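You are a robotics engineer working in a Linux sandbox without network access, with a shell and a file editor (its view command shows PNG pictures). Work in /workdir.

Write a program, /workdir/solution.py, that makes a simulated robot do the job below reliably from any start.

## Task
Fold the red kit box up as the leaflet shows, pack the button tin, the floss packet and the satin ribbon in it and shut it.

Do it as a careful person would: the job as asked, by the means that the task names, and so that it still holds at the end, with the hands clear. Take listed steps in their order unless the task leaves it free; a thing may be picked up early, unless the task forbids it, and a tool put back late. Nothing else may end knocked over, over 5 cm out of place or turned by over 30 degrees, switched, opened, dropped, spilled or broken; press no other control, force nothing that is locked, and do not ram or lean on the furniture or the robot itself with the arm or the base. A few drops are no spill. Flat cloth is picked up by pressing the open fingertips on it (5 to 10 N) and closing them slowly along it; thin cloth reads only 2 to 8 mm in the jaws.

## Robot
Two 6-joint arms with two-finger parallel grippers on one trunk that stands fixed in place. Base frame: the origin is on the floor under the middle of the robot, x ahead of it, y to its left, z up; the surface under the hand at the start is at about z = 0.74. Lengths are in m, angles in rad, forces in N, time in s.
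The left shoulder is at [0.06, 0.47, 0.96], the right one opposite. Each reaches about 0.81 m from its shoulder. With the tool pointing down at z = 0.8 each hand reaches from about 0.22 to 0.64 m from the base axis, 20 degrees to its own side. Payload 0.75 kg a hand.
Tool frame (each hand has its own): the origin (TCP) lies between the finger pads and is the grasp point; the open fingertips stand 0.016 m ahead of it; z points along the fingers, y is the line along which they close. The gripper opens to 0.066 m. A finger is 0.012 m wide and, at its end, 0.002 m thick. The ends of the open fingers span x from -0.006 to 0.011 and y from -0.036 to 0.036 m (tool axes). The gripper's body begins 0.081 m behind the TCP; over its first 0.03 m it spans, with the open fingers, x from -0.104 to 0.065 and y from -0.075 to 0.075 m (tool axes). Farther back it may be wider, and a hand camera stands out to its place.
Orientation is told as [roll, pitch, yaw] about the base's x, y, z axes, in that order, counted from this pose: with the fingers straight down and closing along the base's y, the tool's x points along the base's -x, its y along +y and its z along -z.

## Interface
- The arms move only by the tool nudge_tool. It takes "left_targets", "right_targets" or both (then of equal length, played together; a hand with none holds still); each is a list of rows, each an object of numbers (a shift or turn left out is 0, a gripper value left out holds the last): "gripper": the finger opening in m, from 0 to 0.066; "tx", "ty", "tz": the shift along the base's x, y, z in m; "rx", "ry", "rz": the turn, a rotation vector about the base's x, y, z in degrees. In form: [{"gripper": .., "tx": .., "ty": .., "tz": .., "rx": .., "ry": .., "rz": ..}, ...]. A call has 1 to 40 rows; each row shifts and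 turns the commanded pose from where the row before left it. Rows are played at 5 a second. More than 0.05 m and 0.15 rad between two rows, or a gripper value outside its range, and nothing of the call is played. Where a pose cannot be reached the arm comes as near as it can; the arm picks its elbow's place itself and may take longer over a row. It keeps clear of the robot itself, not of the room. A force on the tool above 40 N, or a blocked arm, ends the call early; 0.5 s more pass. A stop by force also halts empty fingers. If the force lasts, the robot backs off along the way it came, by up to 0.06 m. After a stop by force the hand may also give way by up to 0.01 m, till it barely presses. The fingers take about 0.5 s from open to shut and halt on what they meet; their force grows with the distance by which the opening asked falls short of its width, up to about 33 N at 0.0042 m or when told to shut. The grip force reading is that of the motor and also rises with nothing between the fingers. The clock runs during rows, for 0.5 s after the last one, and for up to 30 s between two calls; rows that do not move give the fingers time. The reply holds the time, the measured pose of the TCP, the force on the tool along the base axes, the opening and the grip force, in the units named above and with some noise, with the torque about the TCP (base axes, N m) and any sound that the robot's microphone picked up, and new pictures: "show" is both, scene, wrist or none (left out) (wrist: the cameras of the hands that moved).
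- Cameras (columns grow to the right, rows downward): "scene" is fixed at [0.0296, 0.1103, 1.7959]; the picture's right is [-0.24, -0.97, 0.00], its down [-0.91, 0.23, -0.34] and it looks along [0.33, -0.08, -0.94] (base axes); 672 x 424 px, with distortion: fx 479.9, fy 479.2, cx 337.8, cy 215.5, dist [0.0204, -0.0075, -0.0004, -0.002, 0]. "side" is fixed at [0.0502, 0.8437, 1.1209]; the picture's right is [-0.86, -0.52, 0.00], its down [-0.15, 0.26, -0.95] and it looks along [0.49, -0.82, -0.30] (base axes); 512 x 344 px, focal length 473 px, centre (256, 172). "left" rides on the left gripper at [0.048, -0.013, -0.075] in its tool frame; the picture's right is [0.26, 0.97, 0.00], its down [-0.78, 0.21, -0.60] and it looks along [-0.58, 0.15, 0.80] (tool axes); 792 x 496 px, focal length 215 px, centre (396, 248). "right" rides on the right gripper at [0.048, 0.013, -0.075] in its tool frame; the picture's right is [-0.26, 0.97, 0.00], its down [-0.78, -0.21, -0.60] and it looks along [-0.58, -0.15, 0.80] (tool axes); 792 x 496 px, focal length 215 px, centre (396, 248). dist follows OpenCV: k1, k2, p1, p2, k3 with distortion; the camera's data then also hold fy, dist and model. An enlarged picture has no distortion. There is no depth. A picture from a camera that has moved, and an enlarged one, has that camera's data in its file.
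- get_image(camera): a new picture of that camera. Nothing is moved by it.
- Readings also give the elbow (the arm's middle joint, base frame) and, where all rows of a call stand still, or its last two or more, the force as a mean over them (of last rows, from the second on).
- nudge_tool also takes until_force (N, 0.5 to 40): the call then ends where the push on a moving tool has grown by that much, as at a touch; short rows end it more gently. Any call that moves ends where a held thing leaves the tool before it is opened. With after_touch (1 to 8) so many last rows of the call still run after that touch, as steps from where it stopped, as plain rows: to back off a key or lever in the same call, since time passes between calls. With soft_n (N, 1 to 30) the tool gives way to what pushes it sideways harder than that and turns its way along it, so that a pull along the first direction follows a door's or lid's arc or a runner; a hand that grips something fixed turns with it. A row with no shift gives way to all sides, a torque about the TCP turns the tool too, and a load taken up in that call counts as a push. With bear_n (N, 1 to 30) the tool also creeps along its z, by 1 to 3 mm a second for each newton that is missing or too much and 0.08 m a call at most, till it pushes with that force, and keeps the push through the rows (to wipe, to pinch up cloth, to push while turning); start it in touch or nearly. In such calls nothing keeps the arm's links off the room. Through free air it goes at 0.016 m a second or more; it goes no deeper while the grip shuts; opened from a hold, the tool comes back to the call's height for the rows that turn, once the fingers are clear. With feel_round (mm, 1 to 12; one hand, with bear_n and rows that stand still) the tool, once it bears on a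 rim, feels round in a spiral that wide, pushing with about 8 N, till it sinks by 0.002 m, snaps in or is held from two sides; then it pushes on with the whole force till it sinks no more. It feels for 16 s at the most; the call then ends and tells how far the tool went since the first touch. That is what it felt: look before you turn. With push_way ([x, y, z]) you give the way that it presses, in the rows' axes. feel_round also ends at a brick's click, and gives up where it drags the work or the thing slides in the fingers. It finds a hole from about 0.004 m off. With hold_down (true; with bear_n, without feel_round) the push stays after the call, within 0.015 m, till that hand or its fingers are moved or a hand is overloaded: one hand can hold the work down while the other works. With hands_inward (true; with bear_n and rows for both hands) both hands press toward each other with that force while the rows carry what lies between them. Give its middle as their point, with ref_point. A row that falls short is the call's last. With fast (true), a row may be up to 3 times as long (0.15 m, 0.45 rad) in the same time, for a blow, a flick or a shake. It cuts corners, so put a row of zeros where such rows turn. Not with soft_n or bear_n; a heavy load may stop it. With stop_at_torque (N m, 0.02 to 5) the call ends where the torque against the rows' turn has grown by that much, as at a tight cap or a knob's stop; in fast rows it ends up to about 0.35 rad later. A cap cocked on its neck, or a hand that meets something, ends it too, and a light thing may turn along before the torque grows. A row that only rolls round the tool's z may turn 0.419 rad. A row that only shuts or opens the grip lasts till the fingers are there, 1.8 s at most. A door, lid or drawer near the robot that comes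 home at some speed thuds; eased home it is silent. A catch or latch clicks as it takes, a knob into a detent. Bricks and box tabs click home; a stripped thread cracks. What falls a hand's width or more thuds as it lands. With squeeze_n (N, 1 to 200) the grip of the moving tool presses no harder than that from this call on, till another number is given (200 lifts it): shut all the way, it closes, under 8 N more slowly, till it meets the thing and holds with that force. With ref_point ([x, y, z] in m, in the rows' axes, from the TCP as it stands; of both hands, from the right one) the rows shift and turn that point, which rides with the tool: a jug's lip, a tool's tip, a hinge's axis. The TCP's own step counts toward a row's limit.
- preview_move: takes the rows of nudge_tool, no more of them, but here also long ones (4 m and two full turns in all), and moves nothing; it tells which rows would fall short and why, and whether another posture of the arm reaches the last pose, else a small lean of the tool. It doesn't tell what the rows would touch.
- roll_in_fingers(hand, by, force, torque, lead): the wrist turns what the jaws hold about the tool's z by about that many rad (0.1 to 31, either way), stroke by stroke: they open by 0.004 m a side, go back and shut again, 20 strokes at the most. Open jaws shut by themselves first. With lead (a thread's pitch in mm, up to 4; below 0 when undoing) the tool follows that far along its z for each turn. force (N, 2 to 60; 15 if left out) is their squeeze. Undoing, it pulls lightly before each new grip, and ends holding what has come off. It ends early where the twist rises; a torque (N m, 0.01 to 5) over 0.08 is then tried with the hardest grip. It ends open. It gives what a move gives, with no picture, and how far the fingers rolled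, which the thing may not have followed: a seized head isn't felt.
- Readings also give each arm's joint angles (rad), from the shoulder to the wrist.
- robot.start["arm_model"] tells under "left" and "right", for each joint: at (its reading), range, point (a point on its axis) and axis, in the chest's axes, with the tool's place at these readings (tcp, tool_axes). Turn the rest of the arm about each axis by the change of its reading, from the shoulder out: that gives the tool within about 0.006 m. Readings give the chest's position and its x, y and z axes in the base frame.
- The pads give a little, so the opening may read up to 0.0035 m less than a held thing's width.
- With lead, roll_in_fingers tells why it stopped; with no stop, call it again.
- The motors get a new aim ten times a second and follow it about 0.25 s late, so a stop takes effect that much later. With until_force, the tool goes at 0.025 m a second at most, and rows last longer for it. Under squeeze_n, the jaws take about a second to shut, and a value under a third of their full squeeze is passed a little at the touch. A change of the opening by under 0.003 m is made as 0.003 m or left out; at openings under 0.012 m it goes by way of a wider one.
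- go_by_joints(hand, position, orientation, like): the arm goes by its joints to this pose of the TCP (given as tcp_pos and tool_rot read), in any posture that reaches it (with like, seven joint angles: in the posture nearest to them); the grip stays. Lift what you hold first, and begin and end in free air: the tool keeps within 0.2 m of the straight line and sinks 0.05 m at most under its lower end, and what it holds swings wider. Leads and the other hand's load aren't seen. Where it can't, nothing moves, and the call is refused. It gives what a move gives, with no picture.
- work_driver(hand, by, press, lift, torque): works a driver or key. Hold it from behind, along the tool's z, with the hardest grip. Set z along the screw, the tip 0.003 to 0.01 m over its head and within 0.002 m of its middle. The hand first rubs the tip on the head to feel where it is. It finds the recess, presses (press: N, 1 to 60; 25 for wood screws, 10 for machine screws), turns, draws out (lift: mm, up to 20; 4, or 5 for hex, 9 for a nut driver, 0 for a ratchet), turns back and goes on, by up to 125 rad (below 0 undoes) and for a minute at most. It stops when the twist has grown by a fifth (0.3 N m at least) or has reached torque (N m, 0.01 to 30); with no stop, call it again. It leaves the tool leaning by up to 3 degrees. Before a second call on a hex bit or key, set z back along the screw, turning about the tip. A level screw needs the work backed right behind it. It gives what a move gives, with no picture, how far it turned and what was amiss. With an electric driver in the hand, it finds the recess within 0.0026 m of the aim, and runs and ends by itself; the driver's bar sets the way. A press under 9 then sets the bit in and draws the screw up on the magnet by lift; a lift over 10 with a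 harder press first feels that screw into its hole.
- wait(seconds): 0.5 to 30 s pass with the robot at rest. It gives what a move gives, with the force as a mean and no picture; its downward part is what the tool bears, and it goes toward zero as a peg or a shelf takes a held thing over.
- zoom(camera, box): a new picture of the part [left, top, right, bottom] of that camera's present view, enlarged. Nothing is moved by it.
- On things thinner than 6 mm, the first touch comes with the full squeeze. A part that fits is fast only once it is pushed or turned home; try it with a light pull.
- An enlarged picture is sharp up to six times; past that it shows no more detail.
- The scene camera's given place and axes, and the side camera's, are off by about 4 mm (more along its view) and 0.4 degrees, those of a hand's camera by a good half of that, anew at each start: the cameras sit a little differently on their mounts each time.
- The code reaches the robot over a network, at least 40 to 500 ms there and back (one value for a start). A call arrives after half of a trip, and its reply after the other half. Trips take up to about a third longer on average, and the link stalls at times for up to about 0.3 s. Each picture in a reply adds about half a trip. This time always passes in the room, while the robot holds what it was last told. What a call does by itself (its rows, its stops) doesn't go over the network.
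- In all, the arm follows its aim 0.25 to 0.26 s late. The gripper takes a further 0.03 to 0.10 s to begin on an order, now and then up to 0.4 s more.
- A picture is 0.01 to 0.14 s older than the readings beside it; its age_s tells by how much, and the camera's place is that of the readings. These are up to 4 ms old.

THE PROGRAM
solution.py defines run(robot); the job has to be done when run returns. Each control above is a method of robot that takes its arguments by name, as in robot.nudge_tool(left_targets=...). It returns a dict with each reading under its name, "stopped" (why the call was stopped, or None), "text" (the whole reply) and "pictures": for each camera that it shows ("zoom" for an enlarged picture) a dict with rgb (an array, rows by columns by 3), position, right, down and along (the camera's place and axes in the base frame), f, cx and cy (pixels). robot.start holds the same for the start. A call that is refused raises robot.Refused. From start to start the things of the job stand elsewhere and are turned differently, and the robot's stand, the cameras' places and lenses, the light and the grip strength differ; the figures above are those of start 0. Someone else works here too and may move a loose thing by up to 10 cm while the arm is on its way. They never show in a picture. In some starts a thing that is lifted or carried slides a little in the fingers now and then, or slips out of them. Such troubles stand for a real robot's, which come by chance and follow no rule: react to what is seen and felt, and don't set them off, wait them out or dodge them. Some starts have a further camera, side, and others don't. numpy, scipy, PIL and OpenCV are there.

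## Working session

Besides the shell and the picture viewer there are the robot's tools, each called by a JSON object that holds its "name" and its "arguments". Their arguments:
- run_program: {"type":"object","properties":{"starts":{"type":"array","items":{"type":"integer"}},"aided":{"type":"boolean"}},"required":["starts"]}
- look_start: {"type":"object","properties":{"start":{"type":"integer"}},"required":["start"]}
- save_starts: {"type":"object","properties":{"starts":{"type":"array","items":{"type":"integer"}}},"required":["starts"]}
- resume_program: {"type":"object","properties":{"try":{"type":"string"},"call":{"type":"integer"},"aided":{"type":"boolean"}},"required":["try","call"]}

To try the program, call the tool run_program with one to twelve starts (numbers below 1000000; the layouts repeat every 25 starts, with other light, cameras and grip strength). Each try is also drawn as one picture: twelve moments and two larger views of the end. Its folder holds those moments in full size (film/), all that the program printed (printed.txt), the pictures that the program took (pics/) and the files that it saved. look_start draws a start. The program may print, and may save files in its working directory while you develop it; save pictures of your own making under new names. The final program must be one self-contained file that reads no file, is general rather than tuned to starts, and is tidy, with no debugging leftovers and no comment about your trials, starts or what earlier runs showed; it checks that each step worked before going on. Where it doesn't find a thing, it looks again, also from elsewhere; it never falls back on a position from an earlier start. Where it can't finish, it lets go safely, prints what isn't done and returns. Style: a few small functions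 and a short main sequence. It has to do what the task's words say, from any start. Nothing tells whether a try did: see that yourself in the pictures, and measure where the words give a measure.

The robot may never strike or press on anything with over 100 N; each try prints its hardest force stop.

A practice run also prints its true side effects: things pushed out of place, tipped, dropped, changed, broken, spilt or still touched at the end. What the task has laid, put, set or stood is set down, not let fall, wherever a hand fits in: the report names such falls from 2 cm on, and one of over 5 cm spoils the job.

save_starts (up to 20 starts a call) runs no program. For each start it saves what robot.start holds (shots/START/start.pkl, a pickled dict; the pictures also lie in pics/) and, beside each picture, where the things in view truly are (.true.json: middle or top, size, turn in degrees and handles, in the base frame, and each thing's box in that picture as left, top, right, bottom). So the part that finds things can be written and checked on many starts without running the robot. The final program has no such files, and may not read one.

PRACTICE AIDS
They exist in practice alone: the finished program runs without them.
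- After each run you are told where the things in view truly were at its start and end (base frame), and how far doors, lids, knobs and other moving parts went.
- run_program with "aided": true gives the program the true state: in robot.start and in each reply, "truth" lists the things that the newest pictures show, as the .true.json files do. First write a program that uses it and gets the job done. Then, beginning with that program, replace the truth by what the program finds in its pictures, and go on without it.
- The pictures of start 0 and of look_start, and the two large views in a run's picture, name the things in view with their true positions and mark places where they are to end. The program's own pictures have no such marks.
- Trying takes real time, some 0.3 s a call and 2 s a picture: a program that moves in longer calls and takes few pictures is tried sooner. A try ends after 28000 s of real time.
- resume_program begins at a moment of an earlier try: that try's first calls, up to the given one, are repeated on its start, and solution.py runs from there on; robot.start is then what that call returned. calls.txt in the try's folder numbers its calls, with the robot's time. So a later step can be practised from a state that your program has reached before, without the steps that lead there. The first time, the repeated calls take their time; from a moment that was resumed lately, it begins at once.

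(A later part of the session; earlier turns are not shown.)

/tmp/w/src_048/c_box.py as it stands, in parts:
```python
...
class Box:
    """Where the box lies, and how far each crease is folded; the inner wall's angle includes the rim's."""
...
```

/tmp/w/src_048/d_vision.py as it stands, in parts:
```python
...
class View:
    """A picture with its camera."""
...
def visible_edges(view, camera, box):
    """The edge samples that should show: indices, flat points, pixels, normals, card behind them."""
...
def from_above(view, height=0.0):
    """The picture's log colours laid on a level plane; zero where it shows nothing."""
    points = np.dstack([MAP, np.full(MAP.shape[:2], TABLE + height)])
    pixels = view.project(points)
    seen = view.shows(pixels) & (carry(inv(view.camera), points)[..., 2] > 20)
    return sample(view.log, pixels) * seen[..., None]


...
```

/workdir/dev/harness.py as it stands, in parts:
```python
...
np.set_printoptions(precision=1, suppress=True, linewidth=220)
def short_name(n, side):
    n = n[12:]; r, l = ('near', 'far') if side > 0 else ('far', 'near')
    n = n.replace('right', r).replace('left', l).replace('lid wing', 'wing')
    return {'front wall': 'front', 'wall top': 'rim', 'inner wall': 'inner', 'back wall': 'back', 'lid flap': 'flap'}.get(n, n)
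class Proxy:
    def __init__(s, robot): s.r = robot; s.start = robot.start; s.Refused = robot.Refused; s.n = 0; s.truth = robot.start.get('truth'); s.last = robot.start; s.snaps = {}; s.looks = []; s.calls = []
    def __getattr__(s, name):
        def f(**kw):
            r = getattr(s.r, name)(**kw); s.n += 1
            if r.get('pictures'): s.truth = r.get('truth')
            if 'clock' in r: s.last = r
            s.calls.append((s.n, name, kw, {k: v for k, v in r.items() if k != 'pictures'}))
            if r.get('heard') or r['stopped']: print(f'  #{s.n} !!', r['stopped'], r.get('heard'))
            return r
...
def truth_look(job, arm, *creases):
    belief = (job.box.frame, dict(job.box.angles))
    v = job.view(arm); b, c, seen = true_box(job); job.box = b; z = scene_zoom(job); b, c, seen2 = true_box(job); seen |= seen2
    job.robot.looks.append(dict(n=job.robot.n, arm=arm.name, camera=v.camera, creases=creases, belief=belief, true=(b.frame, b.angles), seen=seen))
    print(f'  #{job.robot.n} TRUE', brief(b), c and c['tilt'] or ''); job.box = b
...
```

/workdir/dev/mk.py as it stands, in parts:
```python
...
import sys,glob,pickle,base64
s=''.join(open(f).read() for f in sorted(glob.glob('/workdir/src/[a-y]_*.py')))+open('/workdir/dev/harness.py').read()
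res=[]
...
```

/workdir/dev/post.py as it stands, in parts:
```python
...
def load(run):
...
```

View /tmp/a.png

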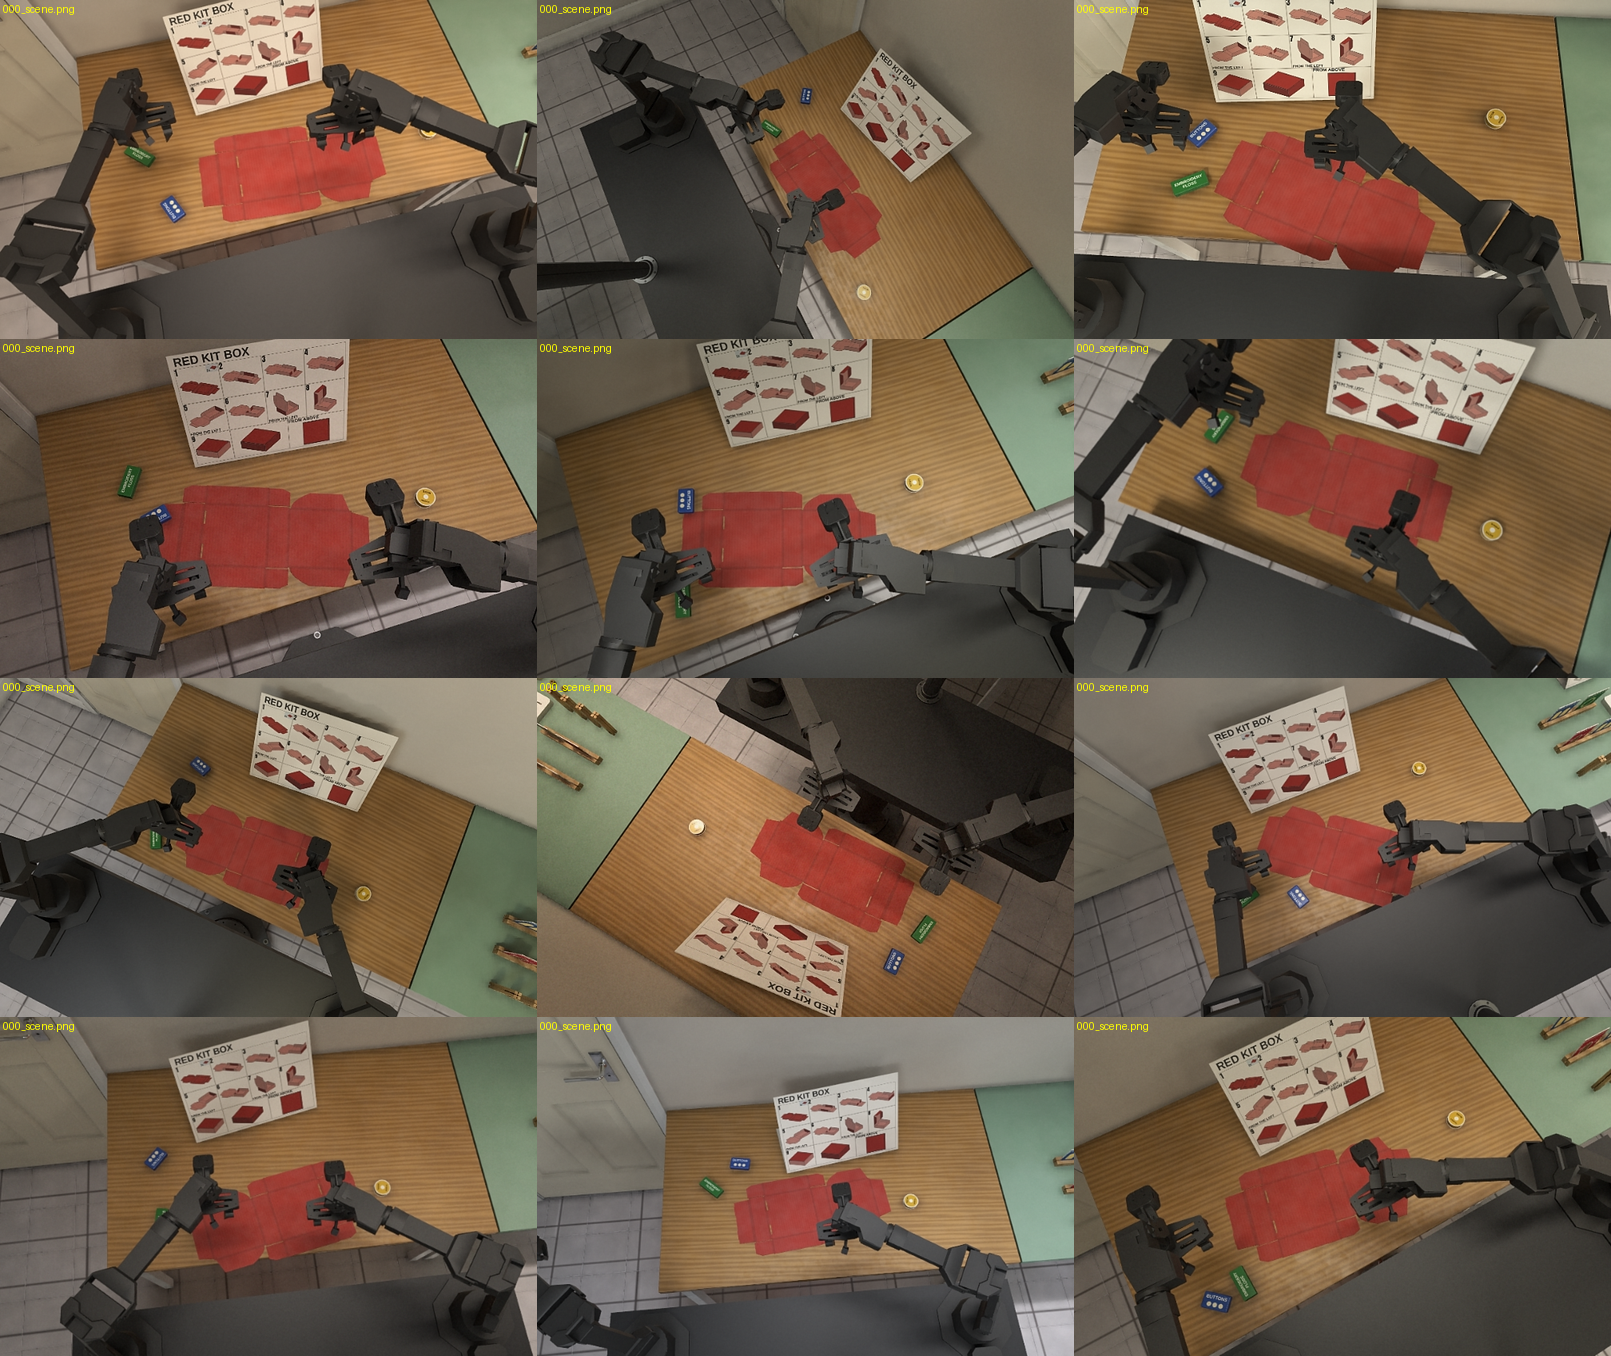

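```bash
cd /workdir && cat > /tmp/w/top.py <<'E'
import sys,glob,pickle
for f in sorted(glob.glob('/workdir/src/[a-y]_*.py')): exec(compile(open(f).read(),f,'exec'))
ims=[]
for s in range(12):
    st=pickle.load(open(f'/workdir/shots/{s}/start.pkl','rb')); v=View(st['pictures']['scene'])
    a=np.clip(np.exp(from_above(v))-6,0,255).astype('uint8')[::-1,::-1].copy()
    for y in range(-700,701,100):
        c=int((750-y)/2.5); a[::3,c]=255 if y%500 else (0,255,255)
    for x in range(100,900,100):
        r=int((900-x)/2.5); a[r,::3]=255 if x%500 else (0,255,255)
    cv2.putText(a,str(s),(5,50),0,0.8,(255,255,0),2); ims.append(a[20:310])
cv2.imwrite('/tmp/a.png',np.vstack([np.hstack(ims[k:k+3]) for k in range(0,12,3)])[...,::-1])
E
python3 /tmp/w/top.py
```

```text
(no output)
```

View /tmp/a.png

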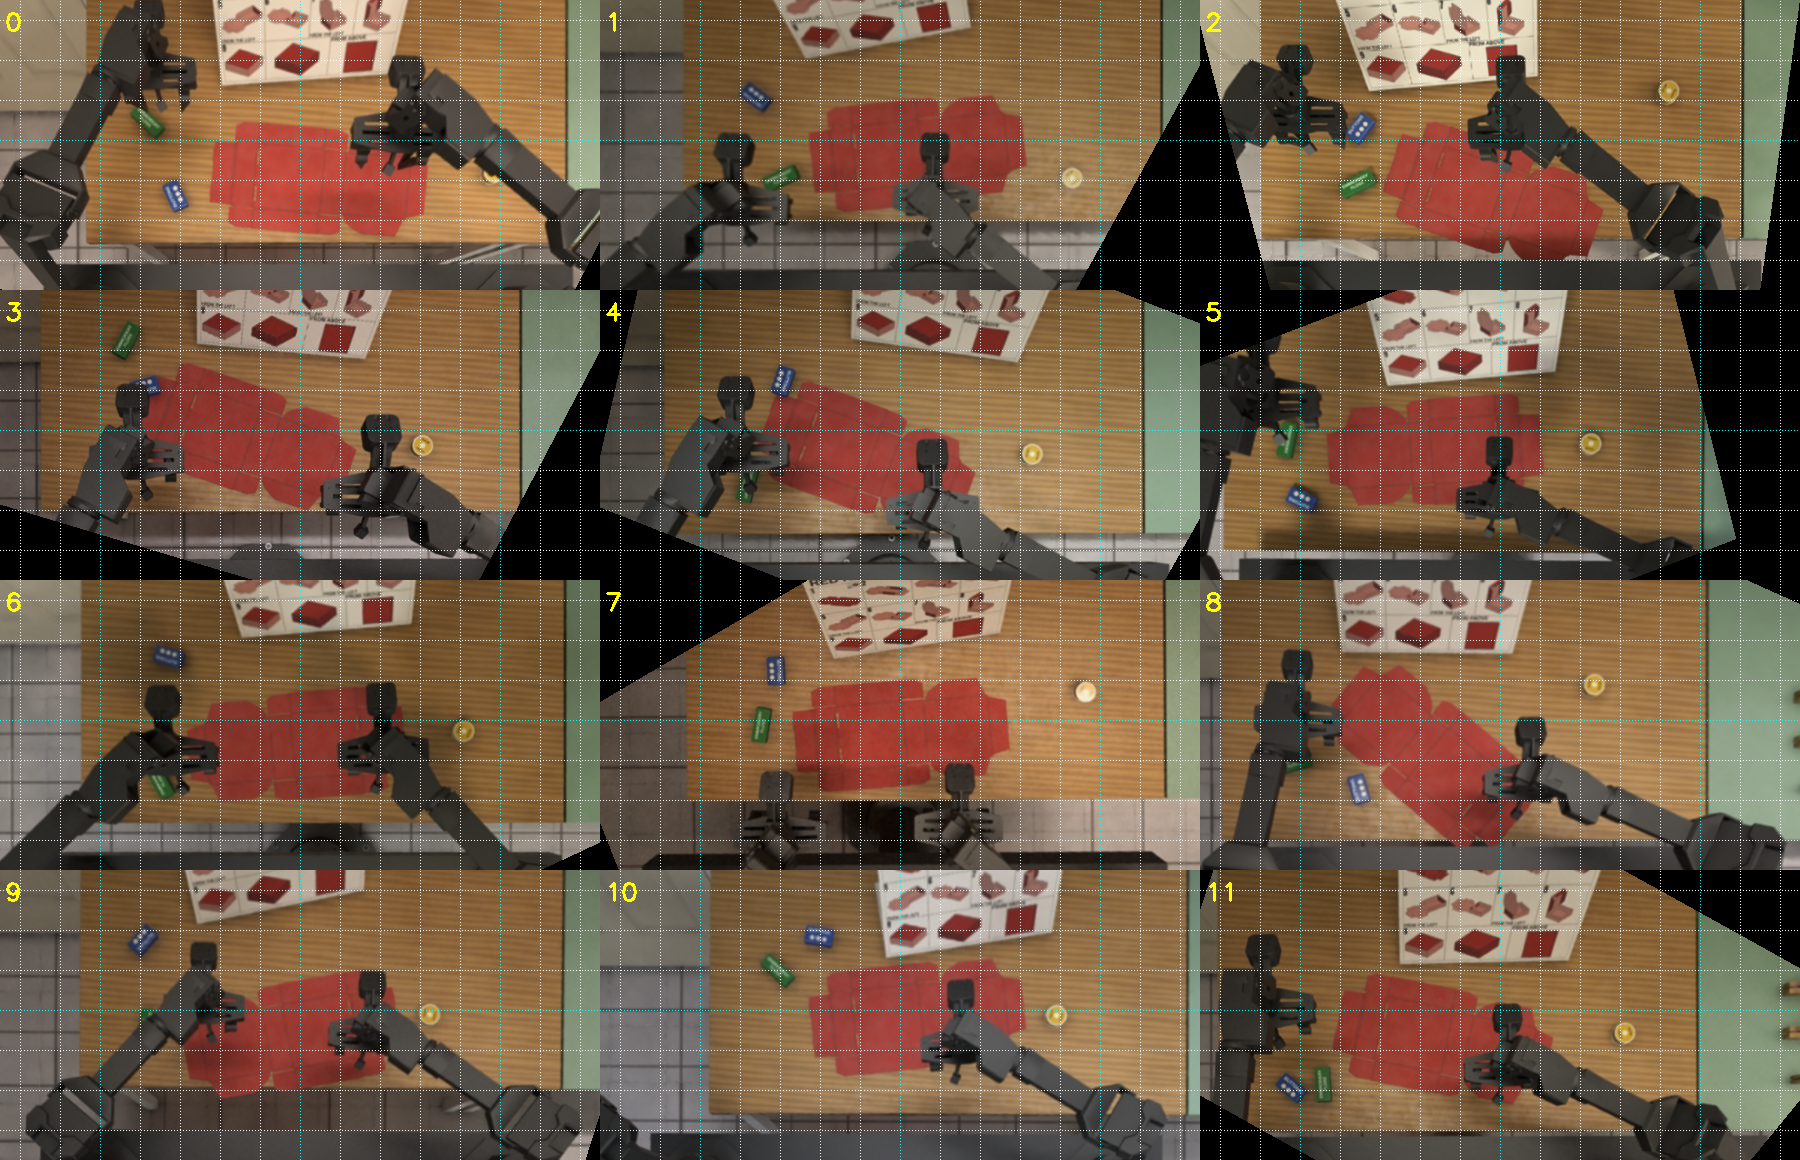

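```bash
cd /workdir && cat > dev/looks.py <<'E'
"""offline data set of looks"""
import sys,glob,pickle,json,os,time
for f in sorted(glob.glob('/workdir/src/[a-y]_*.py')): exec(compile(open(f).read(),f,'exec'))
np.set_printoptions(precision=1, suppress=True, linewidth=200)
def brief(b): return f"({b.frame[0,3]:.1f},{b.frame[1,3]:.1f},{np.degrees(np.arctan2(b.frame[1,0],b.frame[0,0])):.1f}) " + ' '.join(f"{''.join(w[0] for w in n.split()) if ' ' in n else n}={a:.0f}" for n, a in b.angles.items() if abs(a) > 1.5)
def picture(f):
    p=json.load(open(f[:-4]+'.json')); p['rgb']=cv2.imread(f)[...,::-1].copy(); return p
def load(*runs):
    out=[]
    for run in runs:
      for d in sorted(glob.glob(f'/workdir/runs/{run}*')):
        if not os.path.exists(d+'/dev.pkl'): continue
        snaps,looks,calls=pickle.load(open(d+'/dev.pkl','rb'))
        shots=[(n,kw['camera']) for n,name,kw,r in calls if name=='get_image' and kw['camera']!='scene']
        files=sorted([f for f in glob.glob(d+'/pics/*.png') if f.endswith(('left.png','right.png')) and not os.path.basename(f).startswith('000')],key=lambda f:int(os.path.basename(f).split('_')[0]))
        files=files[len(files)-len(shots):]
        for l in looks:
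            k=max(i for i,(n,c) in enumerate(shots) if n<=l['n'])
            assert files[k].endswith(l['arm']+'.png'),(files[k],l['arm'])
            out.append(dict(l,file=files[k],run=os.path.basename(d)))
    return out
def view_of(l):
    v=View(picture(l['file'])); v.camera=l['camera']; return v
def draw(v,boxes,scale=1):
    im=cv2.resize(v.rgb,None,fx=scale,fy=scale)
    for b,c in boxes:
        px=visible_edges(v,v.camera,b)[2]
        for p in px: cv2.circle(im,tuple(np.int32(np.round((p+.5)*scale-.5))),0 if scale<1.5 else 1,c,-1)
    return im
def sheet(ims,cols,f='/tmp/a.png'):
    ims=ims+[0*ims[0]]*(-len(ims)%cols)
    cv2.imwrite(f,np.vstack([np.hstack(ims[k:k+cols]) for k in range(0,len(ims),cols)])[...,::-1])
E
cat > /tmp/w/l1.py <<'E'
exec(open('/workdir/dev/looks.py').read())
L=load('039_start6','040','042','046')
for k,l in enumerate(L): print(k,l['run'],l['n'],l['arm'][0],l['creases'],brief(Box(*l['true']))[:110])
E
python3 /tmp/w/l1.py | cut -c1-150
```

```text
0 039_start6 33 r () (449.3,2.7,-0.5) 
1 039_start6 37 r () (449.5,2.7,-0.5) ns=15
2 039_start6 43 r ('near side',) (450.5,2.7,-0.4) ns=87
3 039_start6 50 r ('near side',) (450.5,2.5,-0.4) ns=88 nfe=-11 nbe=-11
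4 039_start6 58 r () (379.9,-47.9,1.0) ns=88 nfe=-11 nbe=-11
5 039_start6 62 r () (380.1,-47.9,0.9) fs=15 ns=87 nfe=-11 nbe=-11
6 039_start6 68 r ('far side',) (380.1,-47.9,0.7) fs=87 ns=87 nfe=-11 nbe=-11
7 039_start6 75 r ('far side',) (380.2,-48.0,0.3) fs=84 ffe=74 ns=87 nfe=-11 nbe=-11
8 039_start6 85 r ('far front ear',) (380.5,-48.7,0.4) fs=84 ffe=76 ns=87 nfe=74 nbe=-11
9 039_start6 92 r ('near front ear',) (380.3,-48.4,0.3) fs=84 ffe=76 ns=87 nfe=73 nbe=-11
10 039_start6 100 r () (389.8,27.1,0.9) fs=84 ffe=76 ns=87 nfe=73 nbe=-11
11 039_start6 104 r () (389.6,26.9,0.8) inner=15 fs=80 ffe=76 ns=84 nfe=73 nbe=-11
12 039_start6 110 r ('inner',) (390.6,26.1,0.9) inner=76 fs=80 ffe=76 ns=84 nfe=73 nbe=-11
13 039_start6 117 r ('inner',) (389.0,27.1,3.2) front=15 rim=2 inner=74 fs=80 ffe=76 ns=84 nfe=73 nbe=-11
14 039_start6 126 r ('front',) (388.6,27.9,3.0) front=48 rim=2 inner=74 fs=78 ffe=78 ns=79 nfe=78 nbe=-11
15 039_start6 133 r ('front', 'inner') (388.6,27.6,3.0) front=46 rim=2 inner=73 fs=77 ffe=78 ns=78 nfe=79 nbe=-11
16 039_start6 142 r () (388.0,27.4,3.2) front=43 rim=2 inner=73 fs=84 ffe=82 ns=88 nfe=85 nbe=-11
17 039_start6 148 r () (387.6,27.2,3.2) front=90 rim=30 inner=154 fs=87 ffe=90 ns=87 nfe=90 nbe=-11
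18 039_start6 151 r () (387.7,27.4,3.5) front=90 rim=54 inner=180 fs=88 ffe=90 ns=88 nfe=90 nbe=-11
19 039_start6 159 r () (388.6,28.9,3.6) front=90 rim=93 inner=180 fs=89 ffe=90 ns=89 nfe=90 nbe=-11
20 039_start6 164 r () (389.6,28.4,3.2) front=90 rim=93 inner=180 fs=90 ffe=90 ns=90 nfe=90 nbe=-11
21 039_start6 169 r () (389.6,28.2,3.1) front=90 rim=90 inner=180 fs=90 ffe=90 ns=90 nfe=90 nbe=-11
22 039_start6 176 r ('front', 'inner') (389.6,28.9,2.9) front=90 rim=91 inner=179 fs=90 ffe=90 ns=90 nfe=90 nbe=-11
23 039_start6 179 l () (389.6,28.9,3.0) front=90 rim=91 inner=179 fs=90 ffe=90 fbe=76 ns=90 nfe=90 nbe=-11
24 039_start6 188 l ('far back ear',) (389.3,28.8,3.0) front=90 rim=91 inner=179 fs=89 ffe=90 fbe=76 ns=90 nfe=90 nbe=76
25 039_start6 195 l ('near back ear',) (389.3,28.8,3.0) front=90 rim=91 inner=179 fs=89 ffe=90 fbe=76 ns=89 nfe=90 nbe=73
26 039_start6 203 r () (396.5,-124.2,1.0) front=90 rim=91 inner=179 fs=89 ffe=90 fbe=76 ns=89 nfe=90 nbe=73
27 039_start6 207 l () (396.6,-124.2,1.1) front=90 rim=91 inner=179 fs=89 ffe=90 fbe=76 fw=15 ns=89 nfe=90 nbe=73
28 039_start6 213 l ('far wing',) (396.6,-124.2,1.1) front=90 rim=91 inner=179 fs=89 ffe=90 fbe=76 fw=15 ns=89 nfe=90 nbe=73
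29 039_start6 219 l ('far wing',) (396.6,-124.2,1.1) front=90 rim=91 inner=179 fs=89 ffe=90 fbe=76 fw=15 ns=89 nfe=90 nbe=73
30 039_start6 225 l ('far wing',) (396.6,-124.2,1.1) front=90 rim=91 inner=179 fs=89 ffe=90 fbe=76 fw=15 ns=89 nfe=90 nbe=73
31 039_start6 231 l ('far wing',) (396.6,-124.2,1.1) front=90 rim=91 inner=179 fs=89 ffe=90 fbe=76 fw=15 ns=89 nfe=90 nbe=73
32 039_start6 237 l ('far wing',) (396.6,-124.2,1.1) front=90 rim=91 inner=179 fs=89 ffe=90 fbe=76 fw=15 ns=89 nfe=90 nbe=73
33 039_start6 243 l ('far wing',) (389.3,-131.3,2.3) front=90 rim=91 inner=179 fs=89 ffe=90 fbe=76 fw=15 ns=89 nfe=90 nbe=73
34 039_start6 249 l ('far wing',) (380.2,-139.6,3.6) front=90 rim=91 inner=179 fs=89 ffe=90 fbe=76 fw=15 ns=89 nfe=90 nbe=73
35 039_start6 255 l ('far wing',) (373.5,-145.6,4.9) front=90 rim=91 inner=179 fs=89 ffe=90 fbe=76 ns=89 nfe=90 nbe=73
36 040_start0 132 l ('front',) (388.6,-24.2,-1.1) front=48 rim=60 inner=73 fs=77 ffe=77 ns=79 nfe=78 nbe=-11
37 040_start0 139 l ('front', 'inner') (389.2,-23.9,-1.1) front=45 rim=56 inner=68 fs=76 ffe=78 ns=78 nfe=78 nbe=-11
38 040_start0 148 l () (389.3,-22.2,-1.0) front=42 rim=56 inner=68 fs=84 ffe=80 ns=88 nfe=85 nbe=-11
39 040_start0 154 l () (389.3,-21.6,-1.1) front=90 rim=101 inner=161 fs=90 ffe=90 ns=90 nfe=90 nbe=-11
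40 040_start0 157 l () (389.3,-21.2,-1.1) front=90 rim=100 inner=155 fs=90 ffe=90 ns=90 nfe=90 nbe=-11
41 040_start0 160 l () (390.2,-21.9,-1.4) front=90 rim=90 inner=180 fs=90 ffe=90 ns=90 nfe=90 nbe=-11
42 040_start0 179 l ('front', 'inner') (388.3,-23.9,-1.2) front=90 rim=94 inner=179 fs=90 ffe=90 ns=90 nfe=90 nbe=-11
43 040_start0 182 r () (388.3,-23.9,-1.2) front=90 rim=94 inner=179 fs=90 ffe=90 fbe=76 ns=90 nfe=90 nbe=-11
44 040_start0 191 r ('far back ear',) (388.3,-23.9,-1.2) front=90 rim=94 inner=179 fs=90 ffe=90 fbe=75 ns=90 nfe=90 nbe=76
45 040_start0 198 r ('near back ear',) (387.7,-23.9,-1.2) front=90 rim=94 inner=179 fs=90 ffe=90 fbe=75 ns=90 nfe=90 nbe=75
46 040_start0 207 l () (395.7,122.8,-0.1) front=90 rim=94 inner=179 fs=90 ffe=90 fbe=75 ns=90 nfe=90 nbe=75
47 040_start0 211 r () (395.7,121.9,0.1) front=90 rim=94 inner=179 fs=90 ffe=90 fbe=75 fw=15 ns=90 nfe=90 nbe=75
48 040_start0 217 r ('far wing',) (396.7,121.1,-0.4) front=90 rim=94 inner=179 fs=90 ffe=90 fbe=75 fw=90 ns=90 nfe=90 nbe=75
49 040_start0 224 r ('far wing',) (397.6,121.1,-0.7) front=90 rim=94 inner=179 fs=90 ffe=90 fbe=75 fw=95 ns=90 nfe=90 nbe=75
50 040_start0 233 l () (433.5,170.3,0.1) front=90 rim=94 inner=179 fs=90 ffe=90 fbe=75 fw=95 ns=90 nfe=90 nbe=75
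51 040_start0 237 r () (434.4,169.3,0.1) front=90 rim=94 inner=179 fs=90 ffe=90 fbe=75 fw=95 ns=90 nfe=90 nbe=75 nw=15
52 040_start0 243 r ('near wing',) (434.4,169.3,0.1) front=90 rim=94 inner=179 fs=90 ffe=90 fbe=75 fw=95 ns=90 nfe=90 nbe=75 nw=90
53 040_start0 250 r ('near wing',) (434.4,169.1,0.1) front=90 rim=94 inner=179 fs=90 ffe=90 fbe=75 fw=95 ns=90 nfe=90 nbe=75 nw=93
54 040_start0 255 r () (435.4,168.1,0.1) front=90 rim=94 inner=179 flap=15 fs=90 ffe=90 fbe=75 fw=95 ns=90 nfe=90 nbe=75 nw=93
55 040_start0 261 r ('flap',) (435.4,168.1,0.1) front=90 rim=94 inner=179 flap=79 fs=90 ffe=90 fbe=75 fw=95 ns=90 nfe=90 nbe=75 nw=93
56 040_start0 268 r ('flap',) (435.4,167.5,0.4) front=90 rim=94 inner=179 flap=83 fs=90 ffe=90 fbe=75 fw=95 ns=90 nfe=90 nbe=75 nw=93
57 042_start0 285 l () (397.3,-18.9,0.1) front=90 rim=94 inner=179 flap=82 fs=90 ffe=90 fbe=75 fw=95 ns=90 nfe=90 nbe=75 nw=93
58 046_start0 312 l () (397.2,-9.9,0.2) front=90 rim=94 inner=179 back=18 lid=7 flap=68 fs=90 ffe=90 fbe=98 fw=95 ns=90 nfe=90 nbe=99
59 046_start0 318 r ('back', 'flap') (397.3,-19.2,0.2) front=90 rim=94 inner=179 back=19 flap=79 fs=90 ffe=90 fbe=98 fw=95 ns=90 nfe=90 nbe=99 nw=9
60 046_start0 322 r () (397.3,-19.3,0.1) front=90 rim=94 inner=179 back=90 flap=79 fs=90 ffe=90 fbe=98 fw=95 ns=90 nfe=90 nbe=99 nw=9
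61 046_start0 325 r () (397.2,-19.2,0.1) front=90 rim=94 inner=179 back=34 lid=8 flap=79 fs=90 ffe=90 fbe=98 fw=95 ns=90 nfe=90 nbe=9
62 046_start0 330 r ('back', 'flap') (397.3,-19.1,0.2) front=90 rim=94 inner=179 back=34 flap=79 fs=90 ffe=90 fbe=98 fw=95 ns=90 nfe=90 nbe=99 nw=9
63 046_start0 334 r () (397.3,-19.2,0.1) front=90 rim=94 inner=179 back=90 flap=79 fs=90 ffe=90 fbe=98 fw=95 ns=90 nfe=90 nbe=99 nw=9
64 046_start0 337 l () (397.2,-19.2,0.1) front=90 rim=94 inner=179 back=88 lid=18 flap=79 fs=90 ffe=90 fbe=98 fw=95 ns=90 nfe=90 nbe=
65 046_start0 340 l () (397.3,-19.2,0.2) front=90 rim=94 inner=179 back=91 lid=68 flap=79 fs=90 ffe=90 fbe=98 fw=95 ns=90 nfe=90 nbe=
66 046_start0 344 l () (391.6,145.2,1.7) front=90 rim=94 inner=179 back=46 lid=3 flap=79 fs=90 ffe=90 fbe=97 fw=95 ns=90 nfe=90 nbe=9
67 046_start0 347 l () (391.5,145.2,1.7) front=90 rim=94 inner=179 back=46 lid=3 flap=79 fs=90 ffe=90 fbe=97 fw=95 ns=90 nfe=90 nbe=9
68 046_start0 350 l () (383.9,283.6,4.0) front=90 rim=94 inner=179 back=12 lid=59 flap=87 fs=90 ffe=90 fbe=97 fw=95 ns=90 nfe=90 nbe=
69 046_start0 353 l () (376.7,333.1,3.9) front=90 rim=94 inner=179 back=25 lid=27 flap=84 fs=90 ffe=90 fbe=97 fw=95 ns=90 nfe=90 nbe=
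```

```bash
cd /workdir && sed -i "s/true=(b.frame, b.angles)/true=(b.frame, dict(b.angles))/" dev/harness.py && python3 - <<'E'
s=open('/workdir/dev/looks.py').read()
s=s.replace("""            out.append(dict(l,file""","""            ang=dict(l['true'][1]); side=round(np.linalg.det(l['true'][0])); got={}
            for n,_,_,r in calls:
                if n<=l['n']:
                    for t in r.get('truth') or []:
                        if 'now' in t and t['name'].startswith('red kit box'): got[short_name(t['name'],side)]=t['now']
            if 'inner' in got: got['inner']+=got.get('rim',0)
            l['true']=(l['true'][0],{**ang,**got})
            out.append(dict(l,file""")
s=s.replace("def picture(f)","""def short_name(n, side):
    n = n[12:]; r, l = ('near', 'far') if side > 0 else ('far', 'near')
    n = n.replace('right', r).replace('left', l).replace('lid wing', 'wing')
    return {'front wall': 'front', 'wall top': 'rim', 'inner wall': 'inner', 'back wall': 'back', 'lid flap': 'flap'}.get(n, n)
def picture(f)""")
open('/workdir/dev/looks.py','w').write(s)
E
cat > /tmp/w/l1.py <<'E'
exec(open('/workdir/dev/looks.py').read())
L=load('039_start6','040','042','046')
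ims=[]
for k in map(int,sys.argv[1:]):
    l=L[k]; im=draw(view_of(l),[(Box(*l['true']),(0,255,255))]); cv2.putText(im,f"{k} {l['creases']}",(5,20),0,0.7,(255,255,255),2); ims.append(im[:400,60:732]); print(k,brief(Box(*l['true'])))
sheet(ims,3)
E
python3 /tmp/w/l1.py 2 3 8 10 12 13 15 22 25
```

```text
2 (450.5,2.7,-0.4) ns=9
3 (450.5,2.5,-0.4) ns=88 nfe=-11 nbe=-11
8 (380.5,-48.7,0.4) fs=80 ffe=76 ns=87 nfe=-11 nbe=-11
10 (389.8,27.1,0.9) fs=80 ffe=76 ns=84 nfe=73 nbe=-11
12 (390.6,26.1,0.9) inner=7 fs=80 ffe=76 ns=84 nfe=73 nbe=-11
13 (389.0,27.1,3.2) rim=2 inner=74 fs=80 ffe=76 ns=84 nfe=73 nbe=-11
15 (388.6,27.6,3.0) front=46 rim=2 inner=73 fs=77 ffe=78 ns=78 nfe=79 nbe=-11
22 (389.6,28.9,2.9) front=90 rim=91 inner=179 fs=90 ffe=90 ns=90 nfe=90 nbe=-11
25 (389.3,28.8,3.0) front=90 rim=91 inner=179 fs=89 ffe=90 fbe=76 ns=89 nfe=90 nbe=73
```

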